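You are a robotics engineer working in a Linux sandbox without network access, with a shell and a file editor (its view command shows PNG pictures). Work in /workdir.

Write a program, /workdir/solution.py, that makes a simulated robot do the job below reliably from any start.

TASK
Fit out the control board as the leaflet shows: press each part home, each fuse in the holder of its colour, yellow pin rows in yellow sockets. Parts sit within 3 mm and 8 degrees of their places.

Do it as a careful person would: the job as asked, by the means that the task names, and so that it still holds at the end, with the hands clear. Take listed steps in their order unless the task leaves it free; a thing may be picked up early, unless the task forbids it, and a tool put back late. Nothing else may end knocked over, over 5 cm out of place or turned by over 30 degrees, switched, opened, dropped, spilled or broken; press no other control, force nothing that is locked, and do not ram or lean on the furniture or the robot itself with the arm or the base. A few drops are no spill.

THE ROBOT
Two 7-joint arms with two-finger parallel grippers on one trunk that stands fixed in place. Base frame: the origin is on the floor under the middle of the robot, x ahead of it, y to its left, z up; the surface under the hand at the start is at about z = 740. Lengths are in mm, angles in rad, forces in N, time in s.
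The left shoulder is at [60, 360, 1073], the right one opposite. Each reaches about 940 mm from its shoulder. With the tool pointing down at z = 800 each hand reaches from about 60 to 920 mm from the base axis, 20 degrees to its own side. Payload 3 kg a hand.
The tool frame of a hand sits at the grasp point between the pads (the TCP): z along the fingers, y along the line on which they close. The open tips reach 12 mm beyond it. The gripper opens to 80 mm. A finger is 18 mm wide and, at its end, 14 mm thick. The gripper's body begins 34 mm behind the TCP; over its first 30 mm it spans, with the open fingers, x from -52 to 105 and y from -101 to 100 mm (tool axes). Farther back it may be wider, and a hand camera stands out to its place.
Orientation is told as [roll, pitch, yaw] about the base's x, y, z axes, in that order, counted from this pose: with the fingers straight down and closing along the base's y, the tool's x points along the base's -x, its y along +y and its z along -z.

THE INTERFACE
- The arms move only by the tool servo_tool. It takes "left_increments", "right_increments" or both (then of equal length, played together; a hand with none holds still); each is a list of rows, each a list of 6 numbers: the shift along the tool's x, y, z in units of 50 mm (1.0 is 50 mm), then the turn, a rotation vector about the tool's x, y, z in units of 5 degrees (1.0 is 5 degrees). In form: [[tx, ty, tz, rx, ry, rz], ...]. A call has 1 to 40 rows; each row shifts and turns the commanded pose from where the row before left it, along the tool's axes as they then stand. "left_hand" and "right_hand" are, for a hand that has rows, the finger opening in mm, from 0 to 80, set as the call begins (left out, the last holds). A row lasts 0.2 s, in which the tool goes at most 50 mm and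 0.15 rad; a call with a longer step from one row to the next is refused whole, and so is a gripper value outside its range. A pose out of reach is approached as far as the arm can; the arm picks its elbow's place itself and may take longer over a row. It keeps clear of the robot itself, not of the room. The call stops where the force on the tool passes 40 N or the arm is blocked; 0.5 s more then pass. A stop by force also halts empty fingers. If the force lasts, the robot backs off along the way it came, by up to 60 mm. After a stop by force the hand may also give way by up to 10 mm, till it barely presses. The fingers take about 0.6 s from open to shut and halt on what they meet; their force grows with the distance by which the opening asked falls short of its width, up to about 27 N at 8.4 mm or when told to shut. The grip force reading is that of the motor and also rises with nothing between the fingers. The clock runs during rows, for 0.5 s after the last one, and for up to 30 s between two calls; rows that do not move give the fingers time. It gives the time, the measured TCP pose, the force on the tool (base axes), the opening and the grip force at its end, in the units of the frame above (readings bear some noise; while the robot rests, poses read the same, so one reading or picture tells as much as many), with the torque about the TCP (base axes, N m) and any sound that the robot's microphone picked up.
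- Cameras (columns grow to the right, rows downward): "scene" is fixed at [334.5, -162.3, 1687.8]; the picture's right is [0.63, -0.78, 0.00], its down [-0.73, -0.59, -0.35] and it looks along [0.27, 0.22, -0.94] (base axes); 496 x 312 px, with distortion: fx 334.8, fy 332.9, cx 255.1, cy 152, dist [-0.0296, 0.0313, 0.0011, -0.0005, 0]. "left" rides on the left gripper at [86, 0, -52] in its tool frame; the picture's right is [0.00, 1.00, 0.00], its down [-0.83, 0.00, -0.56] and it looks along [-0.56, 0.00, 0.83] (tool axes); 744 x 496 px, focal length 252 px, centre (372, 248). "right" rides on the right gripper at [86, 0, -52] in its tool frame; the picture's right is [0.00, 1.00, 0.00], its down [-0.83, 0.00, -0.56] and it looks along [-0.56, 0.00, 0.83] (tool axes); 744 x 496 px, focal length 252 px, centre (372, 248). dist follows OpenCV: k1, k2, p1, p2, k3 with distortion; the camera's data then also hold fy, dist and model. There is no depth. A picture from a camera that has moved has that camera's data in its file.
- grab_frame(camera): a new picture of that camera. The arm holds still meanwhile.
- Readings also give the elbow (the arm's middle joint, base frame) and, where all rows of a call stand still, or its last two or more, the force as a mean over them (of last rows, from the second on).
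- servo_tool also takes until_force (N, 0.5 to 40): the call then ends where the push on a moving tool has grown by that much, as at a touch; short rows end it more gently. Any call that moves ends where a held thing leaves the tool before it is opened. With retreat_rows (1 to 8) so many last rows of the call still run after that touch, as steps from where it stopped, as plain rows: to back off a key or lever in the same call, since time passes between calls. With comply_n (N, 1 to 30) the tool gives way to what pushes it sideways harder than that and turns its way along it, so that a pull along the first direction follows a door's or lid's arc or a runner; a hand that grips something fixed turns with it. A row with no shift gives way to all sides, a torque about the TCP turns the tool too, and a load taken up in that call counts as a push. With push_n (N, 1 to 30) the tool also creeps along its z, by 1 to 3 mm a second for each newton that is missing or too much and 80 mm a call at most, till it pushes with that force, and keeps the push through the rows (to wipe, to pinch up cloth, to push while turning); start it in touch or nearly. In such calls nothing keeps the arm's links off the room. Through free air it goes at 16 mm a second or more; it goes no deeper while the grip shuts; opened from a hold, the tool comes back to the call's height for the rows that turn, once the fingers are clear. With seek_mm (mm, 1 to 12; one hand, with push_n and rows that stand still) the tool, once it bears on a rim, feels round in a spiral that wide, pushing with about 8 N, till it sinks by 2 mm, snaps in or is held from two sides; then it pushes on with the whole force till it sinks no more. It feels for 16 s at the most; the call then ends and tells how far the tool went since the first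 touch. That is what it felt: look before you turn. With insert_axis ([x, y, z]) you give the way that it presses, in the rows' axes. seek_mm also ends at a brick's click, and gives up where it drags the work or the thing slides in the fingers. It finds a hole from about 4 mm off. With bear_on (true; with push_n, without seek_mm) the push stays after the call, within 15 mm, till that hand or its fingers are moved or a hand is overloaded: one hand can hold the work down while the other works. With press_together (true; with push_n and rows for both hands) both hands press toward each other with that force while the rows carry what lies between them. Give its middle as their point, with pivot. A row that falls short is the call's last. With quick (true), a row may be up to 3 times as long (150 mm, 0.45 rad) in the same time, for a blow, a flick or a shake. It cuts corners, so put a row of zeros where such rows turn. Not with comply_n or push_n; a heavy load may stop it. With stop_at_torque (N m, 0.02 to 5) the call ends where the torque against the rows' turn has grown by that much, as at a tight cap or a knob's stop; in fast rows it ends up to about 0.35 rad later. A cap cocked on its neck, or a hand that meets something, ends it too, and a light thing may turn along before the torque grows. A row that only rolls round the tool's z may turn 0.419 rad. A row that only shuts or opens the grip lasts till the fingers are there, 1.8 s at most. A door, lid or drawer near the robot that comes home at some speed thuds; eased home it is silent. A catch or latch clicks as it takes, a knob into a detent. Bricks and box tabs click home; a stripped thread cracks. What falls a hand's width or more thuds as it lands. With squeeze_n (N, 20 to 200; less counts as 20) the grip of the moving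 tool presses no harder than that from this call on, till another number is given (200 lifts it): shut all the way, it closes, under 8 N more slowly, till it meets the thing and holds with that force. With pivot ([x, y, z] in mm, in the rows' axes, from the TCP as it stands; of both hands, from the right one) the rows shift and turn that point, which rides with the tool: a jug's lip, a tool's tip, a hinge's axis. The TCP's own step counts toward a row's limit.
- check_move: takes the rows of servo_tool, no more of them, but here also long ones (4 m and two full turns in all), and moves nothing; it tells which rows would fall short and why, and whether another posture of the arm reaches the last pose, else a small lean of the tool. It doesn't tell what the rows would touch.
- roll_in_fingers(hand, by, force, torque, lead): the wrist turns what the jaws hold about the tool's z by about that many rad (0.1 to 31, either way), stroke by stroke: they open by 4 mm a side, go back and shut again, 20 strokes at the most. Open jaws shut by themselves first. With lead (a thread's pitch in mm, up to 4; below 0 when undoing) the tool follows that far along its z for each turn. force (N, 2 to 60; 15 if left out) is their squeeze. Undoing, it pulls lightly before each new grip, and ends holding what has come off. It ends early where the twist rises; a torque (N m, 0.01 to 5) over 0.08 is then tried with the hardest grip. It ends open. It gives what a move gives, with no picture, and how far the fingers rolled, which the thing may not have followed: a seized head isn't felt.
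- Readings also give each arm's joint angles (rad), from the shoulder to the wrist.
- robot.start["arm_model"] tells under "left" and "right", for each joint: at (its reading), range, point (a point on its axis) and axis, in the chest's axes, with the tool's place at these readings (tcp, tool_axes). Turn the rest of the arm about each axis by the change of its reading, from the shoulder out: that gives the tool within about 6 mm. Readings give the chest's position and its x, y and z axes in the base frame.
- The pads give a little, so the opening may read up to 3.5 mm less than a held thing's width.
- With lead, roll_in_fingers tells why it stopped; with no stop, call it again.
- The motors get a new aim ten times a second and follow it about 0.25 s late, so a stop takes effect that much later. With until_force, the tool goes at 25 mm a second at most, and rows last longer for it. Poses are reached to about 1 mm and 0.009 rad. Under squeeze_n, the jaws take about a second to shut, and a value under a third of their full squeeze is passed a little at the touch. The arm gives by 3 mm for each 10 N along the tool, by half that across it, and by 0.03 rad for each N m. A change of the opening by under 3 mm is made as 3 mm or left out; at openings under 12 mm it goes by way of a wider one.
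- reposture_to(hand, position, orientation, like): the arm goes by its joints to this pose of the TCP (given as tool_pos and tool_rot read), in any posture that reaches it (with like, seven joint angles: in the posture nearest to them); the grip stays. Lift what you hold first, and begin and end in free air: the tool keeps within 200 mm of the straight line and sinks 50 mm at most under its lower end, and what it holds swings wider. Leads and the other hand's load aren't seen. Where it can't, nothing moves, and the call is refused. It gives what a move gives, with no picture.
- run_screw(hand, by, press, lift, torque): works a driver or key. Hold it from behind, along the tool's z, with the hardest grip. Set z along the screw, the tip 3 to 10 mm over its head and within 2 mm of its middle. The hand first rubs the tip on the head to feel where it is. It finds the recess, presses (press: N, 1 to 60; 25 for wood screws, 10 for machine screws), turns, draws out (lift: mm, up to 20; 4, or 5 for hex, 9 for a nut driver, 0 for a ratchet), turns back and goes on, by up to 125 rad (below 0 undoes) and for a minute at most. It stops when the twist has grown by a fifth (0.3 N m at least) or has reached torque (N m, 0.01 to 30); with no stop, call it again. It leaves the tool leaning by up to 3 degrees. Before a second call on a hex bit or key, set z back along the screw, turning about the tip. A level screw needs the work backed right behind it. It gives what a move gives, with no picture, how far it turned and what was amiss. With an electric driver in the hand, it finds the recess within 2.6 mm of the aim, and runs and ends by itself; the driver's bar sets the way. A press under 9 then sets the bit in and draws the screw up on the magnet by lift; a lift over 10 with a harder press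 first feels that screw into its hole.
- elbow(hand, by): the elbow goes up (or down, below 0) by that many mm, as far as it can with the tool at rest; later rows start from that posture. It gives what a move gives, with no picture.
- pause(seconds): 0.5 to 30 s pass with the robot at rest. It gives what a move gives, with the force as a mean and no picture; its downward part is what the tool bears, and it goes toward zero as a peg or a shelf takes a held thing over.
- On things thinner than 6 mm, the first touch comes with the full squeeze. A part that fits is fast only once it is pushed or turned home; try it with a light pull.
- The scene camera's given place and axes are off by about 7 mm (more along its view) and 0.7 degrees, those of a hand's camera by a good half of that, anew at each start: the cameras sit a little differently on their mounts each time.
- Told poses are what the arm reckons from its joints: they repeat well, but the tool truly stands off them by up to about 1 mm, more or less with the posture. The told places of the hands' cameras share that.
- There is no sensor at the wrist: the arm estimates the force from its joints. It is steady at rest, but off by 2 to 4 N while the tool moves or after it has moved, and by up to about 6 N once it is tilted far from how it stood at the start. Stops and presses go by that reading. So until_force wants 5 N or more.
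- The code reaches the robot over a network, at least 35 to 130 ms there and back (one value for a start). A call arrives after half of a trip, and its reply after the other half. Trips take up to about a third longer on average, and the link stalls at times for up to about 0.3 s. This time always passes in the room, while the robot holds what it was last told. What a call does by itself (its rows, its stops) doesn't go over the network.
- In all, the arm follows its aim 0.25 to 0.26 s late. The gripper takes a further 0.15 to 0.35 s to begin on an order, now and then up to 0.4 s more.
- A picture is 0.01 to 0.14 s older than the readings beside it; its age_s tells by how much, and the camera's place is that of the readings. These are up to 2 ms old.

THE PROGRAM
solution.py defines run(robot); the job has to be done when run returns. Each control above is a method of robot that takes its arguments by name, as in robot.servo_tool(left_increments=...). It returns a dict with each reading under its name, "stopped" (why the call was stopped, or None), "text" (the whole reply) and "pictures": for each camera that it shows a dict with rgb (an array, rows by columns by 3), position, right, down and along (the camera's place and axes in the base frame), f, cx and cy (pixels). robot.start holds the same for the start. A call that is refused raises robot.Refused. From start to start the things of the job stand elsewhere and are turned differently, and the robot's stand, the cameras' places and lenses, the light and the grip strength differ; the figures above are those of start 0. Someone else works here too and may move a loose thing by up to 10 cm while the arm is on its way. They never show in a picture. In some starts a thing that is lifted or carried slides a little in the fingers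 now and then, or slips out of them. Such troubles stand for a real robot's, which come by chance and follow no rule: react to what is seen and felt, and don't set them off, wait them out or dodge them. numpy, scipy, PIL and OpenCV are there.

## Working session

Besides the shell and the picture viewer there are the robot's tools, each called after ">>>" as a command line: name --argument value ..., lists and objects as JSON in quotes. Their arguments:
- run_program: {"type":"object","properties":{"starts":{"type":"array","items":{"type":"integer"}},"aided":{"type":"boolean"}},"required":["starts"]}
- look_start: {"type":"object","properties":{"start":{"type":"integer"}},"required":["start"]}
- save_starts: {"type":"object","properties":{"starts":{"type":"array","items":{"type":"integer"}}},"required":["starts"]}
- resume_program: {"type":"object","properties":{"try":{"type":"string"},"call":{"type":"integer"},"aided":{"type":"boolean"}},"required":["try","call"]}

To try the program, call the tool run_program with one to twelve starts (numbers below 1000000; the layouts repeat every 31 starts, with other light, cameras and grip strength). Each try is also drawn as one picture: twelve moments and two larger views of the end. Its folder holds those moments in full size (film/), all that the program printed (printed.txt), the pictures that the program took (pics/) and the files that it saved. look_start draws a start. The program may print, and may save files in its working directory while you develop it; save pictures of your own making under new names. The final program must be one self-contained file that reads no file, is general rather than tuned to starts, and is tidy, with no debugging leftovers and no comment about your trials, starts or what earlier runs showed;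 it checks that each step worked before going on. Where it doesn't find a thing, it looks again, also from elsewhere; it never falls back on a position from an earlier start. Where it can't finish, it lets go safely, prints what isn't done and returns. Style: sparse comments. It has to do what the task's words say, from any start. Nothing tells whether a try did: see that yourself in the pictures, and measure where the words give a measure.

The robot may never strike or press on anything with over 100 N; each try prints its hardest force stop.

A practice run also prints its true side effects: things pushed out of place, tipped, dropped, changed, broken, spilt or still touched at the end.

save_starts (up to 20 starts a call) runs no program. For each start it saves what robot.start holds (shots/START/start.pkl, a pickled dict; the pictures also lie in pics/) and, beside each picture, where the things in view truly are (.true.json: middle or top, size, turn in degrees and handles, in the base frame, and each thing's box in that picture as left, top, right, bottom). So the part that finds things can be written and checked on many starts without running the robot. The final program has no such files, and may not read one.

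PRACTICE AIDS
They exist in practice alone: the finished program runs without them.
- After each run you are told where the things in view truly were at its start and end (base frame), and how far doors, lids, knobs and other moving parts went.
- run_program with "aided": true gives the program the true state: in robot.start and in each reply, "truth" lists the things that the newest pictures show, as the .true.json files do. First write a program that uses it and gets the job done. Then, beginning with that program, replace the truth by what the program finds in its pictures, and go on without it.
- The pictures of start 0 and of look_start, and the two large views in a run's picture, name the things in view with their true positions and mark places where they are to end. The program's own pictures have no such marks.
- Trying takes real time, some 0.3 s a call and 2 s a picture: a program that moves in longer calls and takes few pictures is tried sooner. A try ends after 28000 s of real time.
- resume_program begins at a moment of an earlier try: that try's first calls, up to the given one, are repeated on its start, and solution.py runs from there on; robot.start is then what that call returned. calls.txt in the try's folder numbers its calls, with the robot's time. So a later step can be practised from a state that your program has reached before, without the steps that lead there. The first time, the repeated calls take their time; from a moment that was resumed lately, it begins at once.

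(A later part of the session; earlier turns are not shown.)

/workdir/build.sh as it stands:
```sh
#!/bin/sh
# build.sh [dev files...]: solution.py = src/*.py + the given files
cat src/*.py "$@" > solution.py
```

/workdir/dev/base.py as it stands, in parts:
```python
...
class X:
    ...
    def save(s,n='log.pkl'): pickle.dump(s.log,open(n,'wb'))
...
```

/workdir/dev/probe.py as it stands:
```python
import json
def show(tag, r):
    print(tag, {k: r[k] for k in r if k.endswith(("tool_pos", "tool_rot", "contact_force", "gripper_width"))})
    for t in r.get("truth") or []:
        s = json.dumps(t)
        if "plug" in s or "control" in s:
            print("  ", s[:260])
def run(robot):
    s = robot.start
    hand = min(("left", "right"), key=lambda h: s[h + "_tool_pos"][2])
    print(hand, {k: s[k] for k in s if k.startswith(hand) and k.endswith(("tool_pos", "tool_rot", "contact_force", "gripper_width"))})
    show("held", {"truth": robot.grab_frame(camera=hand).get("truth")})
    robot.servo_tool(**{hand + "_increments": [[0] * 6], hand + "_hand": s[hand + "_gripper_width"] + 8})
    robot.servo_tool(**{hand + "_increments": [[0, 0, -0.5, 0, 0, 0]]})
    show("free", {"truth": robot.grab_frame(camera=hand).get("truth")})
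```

>>> resume_program --try "047_start4647" --call 1092 --aided true

```text
start 4647: the program ran to its end; ended at 1878 s after 4 calls; force stops 0; side effects: none; picture: runs/048_start4647/film.png
truly, at the start (base frame, mm): stepper driver middle [732.0, 33.0, 751.0], turned 21.0 degrees; stepper driver middle [617.0, 259.0, 761.0], turned 169.0 degrees; stepper driver middle [709.0, 383.0, 747.0], turned 154.0 degrees; stepper driver middle [731.0, 1.0, 747.0], turned 96.0 degrees; radio module middle [756.0, 331.0, 747.0], turned -133.0 degrees; display module middle [595.0, 328.0, 754.0], turned 94.0 degrees; red blade fuse middle [705.0, 105.0, 756.0], turned -150.0 degrees; blue blade fuse middle [599.0, -144.0, 756.0], turned -70.0 degrees; heater relay middle [459.0, -113.0, 756.0], turned -91.0 degrees; terminal plug middle [568.0, -175.0, 760.0], turned 73.0 degrees; terminal plug middle [647.0, -138.0, 760.0], turned -117.0 degrees; terminal plug middle [514.0, 99.0, 760.0], turned -159.0 degrees; teal t-shirt middle [592.0, -433.0, 784.0], its own corners (two of the hem, then the upper outer ends) [[601.0, -527.0, 743.0], [573.0, -423.0, 742.0], [721.0, -514.0, 752.0], [533.0, -502.0, 741.0]], the middle of its top edge [625.0, -323.0, 745.0], 12% lying open; control board middle [605.0, 60.0, 765.0], turned -90.0 degrees; control kit board middle [605.0, 60.0, 753.0], turned -90.0 degrees; controller leaflet middle [878.0, 31.0, 873.0], turned -85.0 degrees
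truly, at the end (base frame, mm): stepper driver middle [636.0, 120.0, 779.0], turned -90.0 degrees; stepper driver middle [636.0, 91.0, 779.0], turned -90.0 degrees; stepper driver middle [636.0, 33.0, 779.0], turned -90.0 degrees; stepper driver middle [636.0, 62.0, 779.0], turned -90.0 degrees; radio module middle [634.0, 0.0, 775.0], turned -90.0 degrees; display module middle [582.0, 6.0, 776.0], turned -90.0 degrees; red blade fuse middle [601.0, 81.0, 779.0], turned 90.0 degrees; blue blade fuse middle [601.0, 48.0, 779.0], turned 90.0 degrees; heater relay middle [601.0, 118.0, 785.0], turned -89.0 degrees; terminal plug middle [566.0, 122.0, 778.0], turned -90.0 degrees; terminal plug middle [565.0, 67.0, 782.0], turned -93.0 degrees; terminal plug middle [566.0, 93.0, 778.0], turned -90.0 degrees; control board middle [604.0, 60.0, 765.0], turned -90.0 degrees; control kit board middle [605.0, 60.0, 753.0], turned -90.0 degrees; teal t-shirt middle [592.0, -433.0, 784.0], its own corners (two of the hem, then the upper outer ends) [[601.0, -527.0, 743.0], [573.0, -423.0, 742.0], [721.0, -514.0, 752.0], [533.0, -502.0, 741.0]], the middle of its top edge [625.0, -323.0, 745.0], 12% lying open; controller leaflet middle [878.0, 31.0, 873.0], turned -85.0 degrees
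left {'left_tool_pos': [564.4, 69.9, 799.2], 'left_tool_rot': [0.031, -0.283, -1.581], 'left_contact_force': [2.3, 0.3, -3.6], 'left_gripper_width': 11.1}
held {}
   {"name": "terminal plug", "centre": [566.0, 122.0, 778.0], "size": [15.0, 12.0, 22.0], "yaw": -90.0, "tilt": 0, "foot_top_z": [767.0, 789.0]}
   {"name": "terminal plug", "centre": [565.0, 67.0, 782.0], "size": [15.0, 12.0, 22.0], "yaw": -92.0, "tilt": 23, "foot_top_z": [768.0, 796.0]}
   {"name": "terminal plug", "centre": [566.0, 93.0, 778.0], "size": [15.0, 12.0, 22.0], "yaw": -90.0, "tilt": 0, "foot_top_z": [767.0, 789.0]}
   {"name": "control board", "centre": [604.0, 60.0, 765.0], "size": [176.0, 126.0, 23.0], "yaw": -90.0, "tilt": 0, "foot_top_z": [754.0, 777.0]}
   {"name": "control kit board", "centre": [605.0, 60.0, 753.0], "size": [540.0, 220.0, 26.0], "yaw": -90.0, "tilt": 0, "foot_top_z": [740.0, 766.0]}
   {"name": "controller leaflet", "centre": [878.0, 31.0, 873.0], "size": [420.0, 193.0, 265.0], "yaw": -85.0, "tilt": 0, "foot_top_z": [740.0, 1005.0]}
free {}
   {"name": "terminal plug", "centre": [566.0, 122.0, 778.0], "size": [15.0, 12.0, 22.0], "yaw": -90.0, "tilt": 0, "foot_top_z": [767.0, 789.0]}
   {"name": "terminal plug", "centre": [565.0, 67.0, 782.0], "size": [15.0, 12.0, 22.0], "yaw": -93.0, "tilt": 23, "foot_top_z": [768.0, 796.0]}
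   {"name": "terminal plug", "centre": [566.0, 93.0, 778.0], "size": [15.0, 12.0, 22.0], "yaw": -90.0, "tilt": 0, "foot_top_z": [767.0, 789.0]}
   {"name": "control board", "centre": [604.0, 60.0, 765.0], "size": [176.0, 126.0, 23.0], "yaw": -90.0, "tilt": 0, "foot_top_z": [754.0, 777.0]}
   {"name": "control kit board", "centre": [605.0, 60.0, 753.0], "size": [540.0, 220.0, 26.0], "yaw": -90.0, "tilt": 0, "foot_top_z": [740.0, 766.0]}
   {"name": "controller leaflet", "centre": [878.0, 31.0, 873.0], "size": [420.0, 193.0, 265.0], "yaw": -85.0, "tilt": 0, "foot_top_z": [740.0, 1005.0]}
```

```bash
cd /workdir && cp solution.py dev/probe.py && cp final_047.py solution.py && ls -d runs/048* && ls runs/048*/ runs/048*/pics | tail -20
```

```text
runs/048_start4647
runs/048_start4647/:
calls.txt
film
film.png
pics
printed.txt
solution.py

runs/048_start4647/pics:
1155_left.json
1155_left.png
1158_left.json
1158_left.png
```

```bash
cd /workdir && python3 -c "
from PIL import Image
a=[Image.open(f'runs/048_start4647/pics/{n}_left.png').crop((272,130,472,330)).resize((600,600),Image.LANCZOS) for n in (1155,1158)]
o=Image.new('RGB',(1200,600));[o.paste(x,(600*i,0)) for i,x in enumerate(a)];o.save('v/a.png')"
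```

```text
(no output)
```

View /workdir/v/a.png

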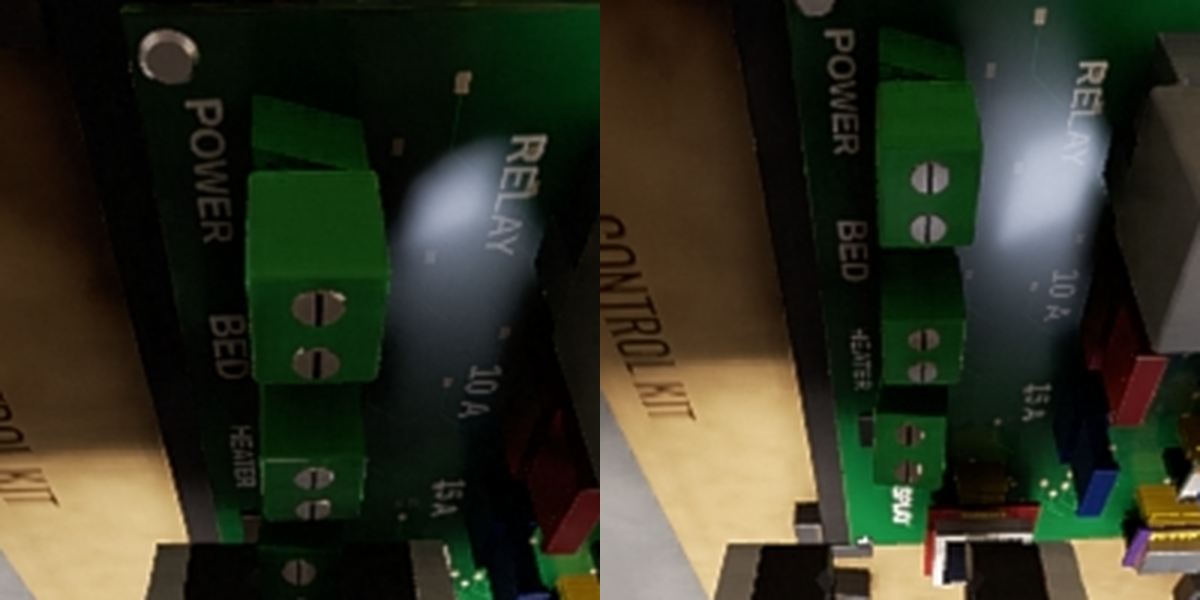

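```bash
cd /workdir; for r in runs/039_* runs/040_* runs/041_* runs/042_* runs/046_*; do [ -f $r/trace.txt ] && awk -v r=$r '$2=="pressed"{s=$NF; for(i=1;i<=NF;i++) if($i=="True"||$i=="False") s=$i; if(s=="False"||prev=="False") print r,$0; prev=s} $2=="fast"{print r,$0}' $r/trace.txt; done | cut -c1-150 | head -70; cat mk.sh; cat dev/main.py; ls runs/046_start8
```

```text
runs/042_start0 883 fast 0.1 [ 2.1 -4.6 -5.5]
runs/042_start0 934 fast 0.0 [ 0.4 -6.2 -5.2]
runs/042_start15 561 fast 0.1 [1.4 5.7 1.7]
runs/042_start15 1231 fast 0.1 [ 4.9 -2.8 -4.2]
runs/042_start16 522 fast 0.0 [ 1.3 -2.6 -3. ]
runs/042_start16 530 pressed 30.0 [ 0.37 -0.38  4.04] [ 3.6  0.4 28.1] False
runs/042_start16 532 pressed 34.0 [ 0.37 -0.38  4.04] [ 4.   1.2 31.2] False
runs/042_start16 542 pressed 30.0 [ 2.06 -0.29 -0.03] [ 7.   0.6 24.4] True
runs/042_start16 686 fast 0.0 [ 1.8  0.2 -4.1]
runs/042_start16 948 fast 0.2 [ 3.  -2.6 -5.3]
runs/042_start18 774 fast 0.0 [ 4.4  3.2 -4. ]
runs/042_start2 779 fast 0.1 [-0.2 -0.5 -5. ]
runs/042_start20 834 fast 0.1 [ 0.1 -3.1 -3.4]
runs/046_start12 693 fast 0.1 [ 5.2 -1.6 -1.9]
runs/046_start12 987 fast 0.0 [ 3. -3. -2.]
runs/046_start12 995 pressed 30.0 [ 2.47 -0.02  4.75] [ 5.1 -1.7 31.1] False
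runs/046_start12 997 pressed 34.0 [ 2.57 -0.02  4.65] [ 5.1 -1.9 30.6] False
runs/046_start12 1007 pressed 30.0 [ 2.57  0.58 -0.14] [ 3.9 -1.2 27.7] True
runs/046_start13 810 fast 0.0 [ 2.4 -1.2 -2.7]
runs/046_start19 552 fast 0.1 [ 2.3 -3.4 -3.7]
runs/046_start28 802 fast 0.1 [ 4.5 -0.1 -5.7]
#!/bin/sh
# mk.sh STOP [RUN/ckN ...]: dev build that does the seats below STOP (or the next -STOP), perhaps from checkpoints
./build.sh dev/rec.py dev/main.py
echo "STOP=$1" >> solution.py; shift
echo "CK=[$(for c in "$@"; do ls /workdir/runs/$c.pkl >/dev/null && printf "'/workdir/runs/$c.pkl',"; done)]" >> solution.py
python3 -m py_compile solution.py && tail -2 solution.py
def report(R,b,k):
    c=apply(b.seat(k),KINDS[SEATS[k][0]].shape.centre)
    note('==',k,SEATS[k][0],k in b.seated,k in b.unsure,[(np.round(t['centre']-c,1).tolist(),t['yaw'],t['tilt']) for t in R.truth or [] if t['name'] in NAME and norm(t['centre']-c)<12],'ck',R.n)
def go(R,b,stop=12):
    for k in list(range(stop))*2 if stop>0 else b.undone()[:-stop]:
        if k not in b.undone():continue
        t0=time.time();b.fit_out(k);report(R,b,k);checkpoint(b,f'ck{R.n}');note('real',round(time.time()-t0))
def which(robot):
    class N:start={}
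    return min(CK,key=lambda f:abs(restore(N,f).hands[0].readings['t']-robot.start['t']))
def run(robot):
    if CK:
        f=which(robot);R,b=resume(robot,f,int(f.split('ck')[-1][:-4]))
        if not b.loose and not b.seated:b.survey();checkpoint(b,f'ck{R.n}');note('surveyed',R.n,len(b.loose))
    else:
        R=TRACE['R']=Recorder(robot);b=Job(R);b.get_ready();checkpoint(b,f'ck{R.n}');note('surveyed',R.n,len(b.loose))
    try:go(R,b,STOP);b.withdraw()
    except Capped:print('capped')
    print('undone',b.undone())
calls.txt
ck1131.pkl
ck198.pkl
ck243.pkl
ck305.pkl
ck372.pkl
ck432.pkl
ck478.pkl
ck544.pkl
ck703.pkl
ck765.pkl
ck843.pkl
ck906.pkl
ck973.pkl
film.png
log.txt
p0106_inspect.png
p0116_inspect.png
p0124_inspect.png
p0132_inspect.png
p0140_inspect.png
p0151_inspect.png
p0159_inspect.png
p0165_inspect.png
p0173_inspect.png
p0181_inspect.png
p0190_inspect.png
p0198_inspect.png
p0204_hover.png
p0216_gauge.png
p0222_check.png
p0222_seat.png
p0237_before.png
p0243_after.png
p0247_hover.png
p0259_gauge.png
p0267_spot.png
p0280_gauge.png
p0287_check.png
p0287_seat.png
p0299_before.png
p0305_after.png
p0311_hover.png
p0322_gauge.png
p0327_gauge.png
p0335_spot.png
p0348_gauge.png
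p0354_check.png
p0354_seat.png
p0366_before.png
p0372_after.png
p0377_hover.png
p0389_gauge.png
p0396_spot.png
p0410_gauge.png
p0416_check.png
p0416_seat.png
p0426_before.png
p0432_after.png
p0436_hover.png
p0451_gauge.png
p0458_check.png
p0458_seat.png
p0472_before.png
p0478_after.png
p0483_hover.png
p0496_gauge.png
p0506_spot.png
p0519_gauge.png
p0524_check.png
p0524_seat.png
p0538_before.png
p0544_after.png
p0550_hover.png
p0563_gauge.png
p0573_spot.png
p0586_gauge.png
p0591_check.png
p0591_seat.png
p0597_gauge.png
p0602_check.png
p0602_seat.png
p0608_gauge.png
p0613_check.png
p0613_seat.png
p0630_inspect.png
p0634_hover.png
p0645_gauge.png
p0659_gauge.png
p0666_spot.png
p0678_gauge.png
p0685_check.png
p0685_seat.png
p0697_before.png
p0703_after.png
p0707_hover.png
p0720_gauge.png
p0730_spot.png
p0742_gauge.png
p0749_check.png
p0749_seat.png
p0759_before.png
p0765_after.png
p0769_hover.png
p0781_gauge.png
p0787_spot.png
p0798_gauge.png
p0806_check.png
p0806_seat.png
p0815_gauge.png
p0823_check.png
p0823_seat.png
p0837_before.png
p0843_after.png
p0847_hover.png
p0859_gauge.png
p0869_spot.png
p0881_gauge.png
p0888_check.png
p0888_seat.png
p0900_before.png
p0906_after.png
p0912_hover.png
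p0925_gauge.png
p0934_spot.png
p0948_gauge.png
p0953_check.png
p0953_seat.png
p0967_before.png
p0973_after.png
p0979_hover.png
p0992_gauge.png
p1001_spot.png
p1014_gauge.png
p1024_spot.png
p1038_gauge.png
p1048_spot.png
p1061_gauge.png
p1071_spot.png
p1094_inspect.png
p1099_hover.png
p1110_gauge.png
p1115_check.png
p1115_seat.png
p1125_before.png
p1131_after.png
printed.txt
solution.py
trace.txt
v0106_inspect.pkl
v0116_inspect.pkl
v0124_inspect.pkl
v0132_inspect.pkl
v0140_inspect.pkl
v0151_inspect.pkl
v0159_inspect.pkl
v0165_inspect.pkl
v0173_inspect.pkl
v0181_inspect.pkl
v0190_inspect.pkl
v0198_inspect.pkl
v0204_hover.pkl
v0216_gauge.pkl
v0222_check.pkl
v0222_seat.pkl
v0237_before.pkl
v0243_after.pkl
v0247_hover.pkl
v0259_gauge.pkl
v0280_gauge.pkl
v0287_check.pkl
v0287_seat.pkl
v0299_before.pkl
v0305_after.pkl
v0311_hover.pkl
v0322_gauge.pkl
v0327_gauge.pkl
v0348_gauge.pkl
v0354_check.pkl
v0354_seat.pkl
v0366_before.pkl
v0372_after.pkl
v0377_hover.pkl
v0389_gauge.pkl
v0410_gauge.pkl
v0416_check.pkl
v0416_seat.pkl
v0426_before.pkl
v0432_after.pkl
v0436_hover.pkl
v0451_gauge.pkl
v0458_check.pkl
v0458_seat.pkl
v0472_before.pkl
v0478_after.pkl
v0483_hover.pkl
v0519_gauge.pkl
v0524_check.pkl
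v0524_seat.pkl
v0538_before.pkl
v0544_after.pkl
v0550_hover.pkl
v0591_check.pkl
v0591_seat.pkl
v0602_check.pkl
v0602_seat.pkl
v0613_check.pkl
v0613_seat.pkl
v0630_inspect.pkl
v0634_hover.pkl
v0685_check.pkl
v0685_seat.pkl
v0697_before.pkl
v0703_after.pkl
v0707_hover.pkl
v0720_gauge.pkl
v0742_gauge.pkl
v0749_check.pkl
v0749_seat.pkl
v0759_before.pkl
v0765_after.pkl
v0769_hover.pkl
v0781_gauge.pkl
v0798_gauge.pkl
v0806_check.pkl
v0806_seat.pkl
v0815_gauge.pkl
v0823_check.pkl
v0823_seat.pkl
v0837_before.pkl
v0843_after.pkl
v0847_hover.pkl
v0859_gauge.pkl
v0881_gauge.pkl
v0888_check.pkl
v0888_seat.pkl
v0900_before.pkl
v0906_after.pkl
v0912_hover.pkl
v0925_gauge.pkl
v0948_gauge.pkl
v0953_check.pkl
v0953_seat.pkl
v0967_before.pkl
v0973_after.pkl
v0979_hover.pkl
v0992_gauge.pkl
v1014_gauge.pkl
v1038_gauge.pkl
v1061_gauge.pkl
v1094_inspect.pkl
v1099_hover.pkl
v1110_gauge.pkl
v1115_check.pkl
v1115_seat.pkl
v1125_before.pkl
v1131_after.pkl
```

```bash
cd /workdir && cat src/65_parts.py
```

```text
# ---------------------------------------------------------------- finding the parts

PLAN_X, PLAN_Y = np.arange(-440, 440, 1.5), np.arange(-430, 240, 1.5)


def floor_under(points):
    """Height of the table, the kit board or the control board under points, in the board's frame."""
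    x, y = abs(points[..., 0]), abs(points[..., 1])
    return np.select([(x < 88) & (y < 63), (x < 270) & (y < 110)], [0, KIT_TOP], TABLE_TOP)


HUES = {"red": (-25, 12), "green": (95, 165), "blue": (205, 243), "purple": (243, 300)}
TELLTALES = {"driver": "blue", "blue fuse": "blue", "red fuse": "red", "display": "red", "radio": "purple",
             "plug": "green", "relay": "any"}


def hues_of(image, on_board=False):
    """Masks by hue; on the green board only a green that is lighter than its surroundings counts."""
    hue, saturation, light = np.moveaxis(cv2.cvtColor(image, cv2.COLOR_RGB2HSV), 2, 0)
    strong = (saturation > 0.27) & (saturation * light > 12)
    masks = {name: strong & ((hue - low) % 360 < high - low) for name, (low, high) in HUES.items()}
    if np.any(on_board):
        masks["green"] &= ~on_board | (light > 8 + 1.4 * cv2.medianBlur(np.clip(light, 0, 255).astype(np.uint8), 61))
    return masks


def telltales(view, board, known):
    """Maps of a picture, by hue, and for anything off-colour or sharp-edged; known things are left out."""
    def over(z, x, y, middle=0):
        return (abs(view.ground(board @ shift(0, middle, z))) < (x, y)).all(2)

    image, tray = blurred(view.image, 0.9), over(0, 98, 74) | over(KIT_TOP, 98, 74)
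    wood = over(KIT_TOP, 267, 107)
    lines = (over(KIT_TOP, 273, 113) | over(TABLE_TOP, 273, 113)) & ~wood | over(KIT_TOP, 34, 8, -95)
    plain = ~(view.covered(known, 4) | lines | tray)
    light = np.log(image + 25)
    edges = np.hypot(cv2.Sobel(light, -1, 1, 0), cv2.Sobel(light, -1, 0, 1)).max(2)
    edges = cv2.morphologyEx(np.clip(edges * 2 - 0.7, 0, 1) * plain, cv2.MORPH_CLOSE, np.ones((7, 7)))
    colour = np.clip(strangeness(image, np.where(plain, wood, 0.5)) / (5 + 0.08 * image.mean(2)) - 0.5, 0, 1)
    layers = hues_of(image, tray)
    foreign = over(0, 79, 54) & (layers["green"] | (image[..., 1] < 1.1 * image[..., ::2].max(2)))
    foreign = cv2.morphologyEx(foreign.astype(np.float32), cv2.MORPH_OPEN, np.ones((6, 6)))
    layers["any"] = np.where(tray, foreign, np.maximum(edges * 0.7, colour))
    blank = np.where(view.covered(view.things, 5), np.nan, ~view.covered(known[1 + len(NESTS):], 4))
    return {name: (layer * blank).astype(np.float32) for name, layer in layers.items()}


def evidence(views, board, known):
    """The telltale maps of many views merged into plans of the bench, and the plans' grid."""
    plan = lattice(np.eye(4), PLAN_X, PLAN_Y)
    plan[..., 2] = floor_under(plan) + 6
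    points, totals, weights = apply(board, plan), dict.fromkeys([*HUES, "any"], 0), 0.1
    for view in views:
        flat = {name: view.sample(points, layer) for name, layer in telltales(view, board, known).items()}
        weight = (200 / norm(points - view.pose[:3, 3], axis=2)) ** 5 * np.isfinite(flat["any"])
        totals, weights = {name: totals[name] + np.nan_to_num(flat[name]) * weight for name in flat}, weights + weight
    on_table = points[..., 0] > TABLE_EDGE + 10
    return {name: (total / weights * on_table).astype(np.float32) for name, total in totals.items()}, plan


def thickest(signs, plan, start, radius):
    """Climbs from a spot to the middle of the evidence round it; gives that and the area of evidence there."""
    for _ in range(8):
        weight = signs * (norm(plan[..., :2] - start[:2], axis=2) < radius)
        start = (np.tensordot(weight, plan, 2) + 1e-3 * start) / (weight.sum() + 1e-3)
    return start, weight.sum() * (plan[0, 1, 0] - plan[0, 0, 0]) ** 2


class Kind:
    """A sort of part, with the ways in which it can lie on a flat top."""

    def __init__(self, name):
        self.name, self.shape = name, Shape(PARTS[name])
        self.boxes = Boxes.around(self.shape)
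        self.twins = [np.eye(4), turn(z=180)] if "fuse" in name else [np.eye(4)]
        low, high = self.shape.low, self.shape.high
        self.weight = np.average((low + high) / 2, 0, (high - low).prod(1))
        self.pins, self.top = -low[:, 2].min(), high[:, 2].max()
        self.hue, self.outline = TELLTALES[name], Shape(merged(PARTS[name]))
        self.hue_weight = 100 * (name in ("driver", "radio", "relay"))
        planes, downs = ConvexHull(self.shape.verts).equations, []
        for plane in planes:
            down = plane[:3]
            foot = self.weight - down * (down @ self.weight + plane[3])
            fresh = all(apply(twin, down) @ other < 0.995 for other in downs for twin in self.twins)
            if fresh and (planes @ np.r_[foot, 1]).max() < 0.3:
                downs.append(down)
        self.rests = [align(down, (0, 0, -1)) for down in downs]
        middle = shift(*self.shape.centre) if name == "plug" else shift(z=self.top / 2)
        tips = {"relay": (0, 90, 180, 270), "plug": (0, 180)}.get(name, (0, 180)[:len(self.twins)])
        self.lookalikes = np.array([middle @ turn(y=tip) @ turn(z=yaw) @ inv(middle)
                                    for tip in tips for yaw in (0, 180)[:3 - len(self.twins)]])

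    @cached_property
    def grasps(self):
        return face_grasps(self.shape, 0) + face_grasps(self.shape, 1)

    def pricks(self, grasps):
        """Which of some grasps would press on the points of the pins."""
        pins = Boxes(*(field[self.boxes.poses[:, 2, 3] < 0] for field in (self.boxes.poses, self.boxes.sizes)))
        close = finger_boxes(grasps.width - 5).at(grasps.pose).gap(pins) < 1
        return close & (abs(grasps.pose[..., 2, 1]) > 0.2) & (self.name != "plug")

    def lying(self, turned, at, floor):
        pose = shift(*at) @ turned @ shift(*-self.shape.centre)
        return shift(z=floor - apply(pose, self.shape.verts)[:, 2].min()) @ pose

    def differ(self, a, b):
        centre = shift(*self.shape.centre)
        return min((apart(a @ twin @ centre, b @ centre) for twin in self.twins), key=lambda d: d[1])

    def alike(self, a, b, degrees=10):
        return norm(apply(a - b, self.shape.centre)) < degrees / 3 and any(
            ((a @ twin)[:3, :3] * b[:3, :3]).sum() > 1 + 2 * np.cos(np.radians(degrees)) for twin in self.twins)


KINDS = {name: Kind(name) for name in PARTS}


class Part:
    """A part as last seen; its pose is in the base frame, or in the tool's while it is held.

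    lead is the misfit by which this pose has beaten those that look like it."""

    def __init__(self, kind, pose, lead=0.0):
        self.kind, self.pose, self.lead = kind, pose, lead

    def at(self, pose):
        return Part(self.kind, pose, self.lead)

    @property
    def middle(self):
        return apply(self.pose, self.kind.shape.centre)


def settled(part, board):
    """The part laid exactly on the table or the kit board, if it was seen to lie about so."""
    kind, up = part.kind, part.pose[2, :3]
    floor = board[2, 3] + floor_under(apply(inv(board) @ part.pose, kind.weight))
    rest = max(((rest @ twin)[2, :3] for rest in kind.rests for twin in kind.twins), key=lambda rest: rest @ up)
    pose = kind.lying(frame(part.pose[:3, :3]) @ align(rest, up), part.middle, floor)
    mm, degrees = kind.differ(pose, part.pose)
    flat = mm < 2.5 and degrees < 8 and kind.boxes.at(pose).gap(FLOORS.at(board)) > -1
    return part.at(pose) if flat else part


def held_still(kind, pose, degrees, mm):
    """A prior on a pose, its spreads given in the base's axes about the part's middle."""
    link = carry(shift(*kind.shape.centre) @ frame(pose[:3, :3].T))
    return pose, link.T @ stiffness(degrees, mm) @ link


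def part_patches(kind, views, things, points, step, border=2):
    patches = [Patch(view, kind.shape, points, border, step, 3 if step == 1 else 2, things + view.things, plain=1,
                     strict=0.3 if step == 1 else 1) for view in views]
    return [patch for patch in patches if not patch.empty]


def bare_misfit(patches):
    return max(sum(patch.compare(None, False)[0] for patch in patches), 1)


def recognise(kind, priors, views, things, oddness):
    """Fits guesses at a part's pose to views of a spot, ever finer; gives the best.

    oddness tells for a kind and its poses by how many mm these float or sink into the bench."""
    best, middle = [(prior[0], prior) for prior in priors], shift(*kind.shape.centre)
    ways = np.r_[np.eye(3), -np.eye(3)]
    tips = [middle @ turn(*12 * way) @ inv(middle) for way in ways] + [np.eye(4)]
    for step, count, slack, keep, jogs in ((2, 2, 0.7, 4, []), (2, 3, 0.7, 4, tips),
                                           (1, 3, 0.4, 1, [shift(*1.2 * way) for way in ways])):
        best += [(best[0][0] @ jog, held_still(kind, best[0][0] @ jog, 15, 4)) for jog in jogs]
        window = np.concatenate([apply(pose, kind.outline.verts) for pose, _ in best])
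        patches = part_patches(kind, views[:count], things, window, step, 5)
        poses, costs, _ = zip(*(fit(patches, pose, prior, slack, 10) for pose, prior in best))
        odd = np.maximum(oddness(kind, np.array(poses)) - 2 * slack - 0.5, 0)
        kept = []
        for k in np.argsort(np.divide(costs, bare_misfit(patches)) + 0.03 * odd):
            if len(kept) < keep and not any(kind.alike(poses[k], other) for other, _ in kept):
                kept.append((poses[k], best[k][1]))
        best = kept
    return Part(kind, best[0][0])


def likeliest(parts, views, things):
    """Of parts of different kinds, the one that best explains the same window of some views; in a tie the larger."""
    def misfit(part):
        patches = part_patches(part.kind, views, things, window, 1, 5)
        cost = fit(patches, part.pose, held_still(part.kind, part.pose, 1, 0.7), 0.4, 4)[1]
        return cost / part.kind.shape.radius ** 0.5

    window = np.concatenate([apply(part.pose, part.kind.outline.verts) for part in parts])
    return min(parts, key=misfit)


def refine(part, views, things, prior, slack=0.4):
    """The part as some views show it, starting from the pose of the prior."""
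    pose = prior[0]
    for step in (2, 1):
        patches = part_patches(part.kind, views, things, apply(pose, part.kind.shape.verts), step, 4 + 4 * step)
        pose = fit(patches, pose, prior, slack)[0]
    return part.at(pose)


def right_way_round(part, views, things, oddness):
    """The part, or the same with its pins elsewhere or its rows swapped, whichever the views favour."""
    kind, odd = part.kind, oddness(part.kind, part.pose @ part.kind.lookalikes)
    likes = kind.lookalikes[odd < odd[0] + 3]
    costs = np.r_[-part.lead / 2, np.zeros(len(likes) - 1)]
    window = np.concatenate([apply(part.pose @ like, kind.outline.verts) for like in likes])
    for patch in part_patches(kind, views, things, window, 1, 6):
        tries = []
        for _ in range(2):
            like = likes[1 + np.argmin(tries[0][1:]) if tries and len(likes) > 1 else 0]
            body = fit([patch], part.pose @ like, held_still(kind, part.pose @ like, 2, 0.8), 0, 8)[0] @ inv(like)
            tries.append([patch.colour_misfit(body @ like, kind.hue_weight) for like in likes])
        costs += np.min(tries, 0)
    best = costs.argmin()
    return Part(kind, part.pose @ likes[best], np.delete(costs, best).min(initial=costs[best] + 1000) - costs[best])


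def plainness(part, views, things):
    """How well views bear out a part: its sharpness, and the share of the misfit that it takes away."""
    patches = part_patches(part.kind, views, things, apply(part.pose, part.kind.shape.verts), 1, 8)
    pose = fit(patches, part.pose, held_still(part.kind, part.pose, 0.5, 0.3), 0, 4)[0]
    return sharpness(patches, pose), 1 - sum(patch.compare(pose, False)[0] for patch in patches) / bare_misfit(patches)


def likeness(part, views):
    """How much of the contrast between a part's paints some views show where it is drawn; 1 if all."""
    shape, pairs = part.kind.shape, [np.zeros((2, 1))]
    paints = np.r_[np.zeros((1, 4)), np.c_[COLOURS[shape.tints // 6], np.ones(len(shape.tints))]].astype(np.float32)
    for patch in part_patches(part.kind, views, [], apply(part.pose, shape.verts), 1):
        drawn = paints[patch.draw(shape, patch.to_camera @ part.pose)[0]]
        drawn = blurred(cv2.resize(drawn, (patch.w, patch.h), interpolation=cv2.INTER_AREA), patch.blur)
        pair = np.log(np.array([drawn[..., :3], patch.image])[:, drawn[..., 3] > 0.9].reshape(2, -1) + 30)
        pairs.append(pair - pair.sum(1, keepdims=True) / max(pair.shape[1], 1))
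    drawn, seen = np.concatenate(pairs, 1)
    return drawn @ seen / (drawn @ drawn + 1)


def all_turns(count):
    """Orientations spread evenly."""
    k = np.arange(count) + 0.5
    near, far = np.sqrt(k / count), np.sqrt(1 - k / count)
    a, b = 2 * np.pi * k / np.sqrt(2), 2 * np.pi * k / 1.533751168755204
    turns = Rotation.from_quat(np.c_[near * np.sin(a), near * np.cos(a), far * np.sin(b), far * np.cos(b)])
    return np.array([frame(rot) for rot in turns.as_matrix()])


def grain(dx, dy):
    """Edges as two channels that do not tell light-to-dark from dark-to-light; strong ones count alike."""
    return np.stack([dx * dx - dy * dy, 2 * dx * dy], -1) / (dx * dx + dy * dy + 1)[..., None]


def flat_signs(view, kind, grid, floor, things):
    """For a view laid flat: how well each spot suits a part's own hue, brass and greys, and its edges."""
    image = blurred(view.image, 0.9)
    image[view.covered(things, 1)] = np.nan
    flat = view.sample(grid, image)
    seen = cv2.erode(np.isfinite(flat[..., 0]).astype(np.float32), np.ones((3, 3)))
    flat = np.nan_to_num(flat) + 1
    hues, warmth = hues_of(flat, floor == 0), (flat @ WARM) / (flat @ GREY + 25) / (WOOD @ WARM)
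    coloured, wooden = np.any(list(hues.values()), 0), floor == KIT_TOP
    light = np.log(flat + 20) * 2.2
    edges = grain(cv2.Sobel(light, -1, 1, 0), cv2.Sobel(light, -1, 0, 1)).mean(2)
    own = 1.6 * hues.get(kind.hue, coloured) - 0.6
    brass = (1 - wooden) * (np.clip(warmth * 2 - 0.6, 0, 1) - 0.3) - 0.5 * coloured
    greys = wooden * (np.clip(1.6 - warmth * 2, 0, 1) - 0.6) - 0.7 * coloured
    return (np.dstack([own, brass, greys, 3 * blurred(edges, 1)]) * seen[..., None]).astype(np.float32)


def flat_models(kind, poses, eye, at, half):
    """What flat_signs would like to see of a part at each of many poses, 1 mm to the pixel."""
    shape, size = kind.outline, 2 * half + 1
    sheets = np.zeros((len(poses), size, size), np.uint8)
    rays = poses[:, None, :3, 3] + shape.verts @ poses[:, :3, :3].transpose(0, 2, 1) - eye
    corners = (eye + rays * (at[2] - eye[2]) / rays[..., 2:] - at)[..., :2] + half
    tints, labels = np.unique(shape.tints, return_inverse=True)
    for sheet, uv, seen in zip(sheets, np.round(corners * 16).astype(np.int32), inv(poses)[:, :3] @ np.r_[eye, 1]):
        for k in shape.order(seen):
            cv2.fillConvexPoly(sheet, uv[shape.faces[k]], int(labels[k]) + 1, cv2.LINE_8, 4)
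    sheets = sheets.reshape(-1, size)
    paints = COLOURS[tints // 6].astype(np.float32)
    own = np.any(list(hues_of(paints[None]).values()), 0)[0]
    brass = ~own & (paints @ WARM > 30)
    sorts = np.r_[np.zeros((1, 3)), np.c_[own, brass, ~own & ~brass]].astype(np.float32)
    tones = np.r_[np.zeros((1, 4)), np.c_[sorts[1:, 0] + 1, paints.mean(1) / 100, np.cos(tints), np.sin(tints)]]
    shades = blurred(tones.astype(np.float32)[sheets], 0.6)
    edges = grain(*(cv2.Sobel(shades, -1, *order) for order in ((1, 0), (0, 1)))).mean(2)
    return np.dstack([sorts[sheets], edges]).reshape(len(poses), -1)


def shortlist(kind, views, things, board, at, perch, reach=14, keep=20):
    """The poses near a spot, lying flat, leaning or perched that high, that best match two views, as priors."""
    spot, half = apply(inv(board), at), int(kind.shape.radius * 1.15) + 2
    floors = np.unique(floor_under(spot + np.array(list(product((-20, 20), (-20, 20), (0,)))))) + board[2, 3]
    floors = floors[-1:] + perch if perch else floors
    at = np.r_[at[:2], floors.mean() + 8]
    flat = [kind.lying(turn(z=yaw) @ rest, at, floor) for floor in floors if not perch
            for rest in kind.rests for yaw in range(0, 360, 10)]
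    leaning = [kind.lying(turned, at, floors[0] + 2) for turned in all_turns(1000)]
    poses, steps, score = np.array(flat + leaning), np.arange(-half - reach, half + reach + 1.0), 0
    grid = lattice(shift(*at), steps, steps)
    for view in views[:2]:
        eye = view.pose[:3, 3]
        under = apply(inv(board), eye + (grid - eye) * (board[2, 3] + KIT_TOP - eye[2]) / (at[2] - eye[2]))
        signs = flat_signs(view, kind, grid, floor_under(under), things + view.things)
        windows = sliding_window_view(signs, (2 * half + 1, 2 * half + 1, 5)).reshape((2 * reach + 1) ** 2, -1)
        matches = [flat_models(kind, some, eye, at, half) @ windows.T for some in np.array_split(poses, 12)]
        match = np.concatenate(matches).reshape(len(poses), 2 * reach + 1, -1)
        match[len(flat):] = 0.97 * maximum_filter(match[len(flat):], (1, 3, 3))
        score = score + match
    score, guesses = score.reshape(len(poses), -1), []
    for k in np.argsort(-score.max(1))[:300]:
        pose = shift(*np.array(divmod(score[k].argmax(), 2 * reach + 1))[::-1] - reach) @ poses[k]
        lies, same = k < len(flat), [prior[0] for lay, prior in guesses if lay == (k < len(flat))]
        if len(same) < keep // 2 and not any(kind.alike(pose, other, 22) for other in same):
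            guesses.append((lies, held_still(kind, pose, *(((0.7, 0.7, 15), (4, 4, 0.25)) if lies else (15, 4)))))
    return [prior for _, prior in guesses]


def best_views(views, at):
    """The views that show a spot, the nearest first."""
    def shows(view):
        u, v = view.project(at).astype(int)
        return view.sees(at, 28) and not view.covered(view.things, 14)[v, u]

    return sorted(filter(shows, views), key=lambda view: norm(view.pose[:3, 3] - at))


def kit_piece(board, at):
    """The bit of the kit board near a spot."""
    x, y, _ = apply(inv(board), at)
    (x0, x1), (y0, y1) = np.clip((x - 65, x + 65), -270, 270), np.clip((y - 65, y + 65), -110, 110)
    if x0 == x1 or y0 == y1:
        return []
    return [(Shape([block((x0 + x1) / 2, (y0 + y1) / 2, x1 - x0, y1 - y0, TABLE_TOP, KIT_TOP - 0.3, "wood")]), board)]


def find_leaflet(signs):
    """The leaflet's foot in the board's frame: the longest line in a plan that has clear table before it."""
    best, step = (0, None), PLAN_X[1] - PLAN_X[0]
    for yaw in np.arange(-20, 20.1, 0.5):
        along = lattice(turn(z=yaw), PLAN_X, np.arange(60, 260, step))
        cells = ((along[..., :2] - (PLAN_X[0], PLAN_Y[0])) / step).astype(np.float32)
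        turned = cv2.remap(signs, cells[..., 0], cells[..., 1], cv2.INTER_LINEAR)
        line = cv2.blur(turned[6:] - turned[:-6], (int(420 / step), 3), borderType=cv2.BORDER_CONSTANT)
        _, top, _, (u, v) = cv2.minMaxLoc(line)
        if top > best[0]:
            best = top, shift(*along[v + 6, u, :2], TABLE_TOP) @ turn(z=yaw) @ shift(y=2)
    return best[1] if best[0] > 0.3 else None


def find_heaps(signs):
    """Where the plan shows things much larger than a part, and the room to leave them, in the board's frame."""
    solid = cv2.morphologyEx((signs > 0.4).astype(np.uint8), cv2.MORPH_OPEN, np.ones((9, 9)))
    _, labels, stats, _ = cv2.connectedComponentsWithStats(solid)
    cut = (stats[:, 0] == 0) | (stats[:, 0] + stats[:, 2] == len(PLAN_X))
    large, spans = np.flatnonzero(stats[:, 4] > np.where(cut, 80, 1800))[1:], []
    for u, v, wide, deep, _ in stats[large]:
        x0, x1 = PLAN_X[u] - 250 * (u == 0), PLAN_X[u + wide - 1] + 250 * (u + wide == len(PLAN_X))
        y0, y1 = PLAN_Y[v], PLAN_Y[v + deep - 1]
        spans += [(x0 + 10, x1 - 10, y0, y1, TABLE_TOP, TABLE_TOP + 30)]
        spans += [(x0 + 60, x1 - 60, y0 - 20, y1 + 20, TABLE_TOP, TABLE_TOP + 140)] * int(x1 - x0 > 150)
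    return cv2.dilate(np.isin(labels, large).astype(np.uint8), np.ones((17, 17))) > 0, spans


def peaks(signs, plan, least, radius=13):
    """Spots where the evidence is thickest, the strongest first."""
    signs, spots = blurred(signs, 4), []
    while signs.max() > least and len(spots) < 12:
        v, u = np.unravel_index(signs.argmax(), signs.shape)
        spots.append(plan[v, u])
        cv2.circle(signs, (int(u), int(v)), radius, 0, -1)
    return spots
```

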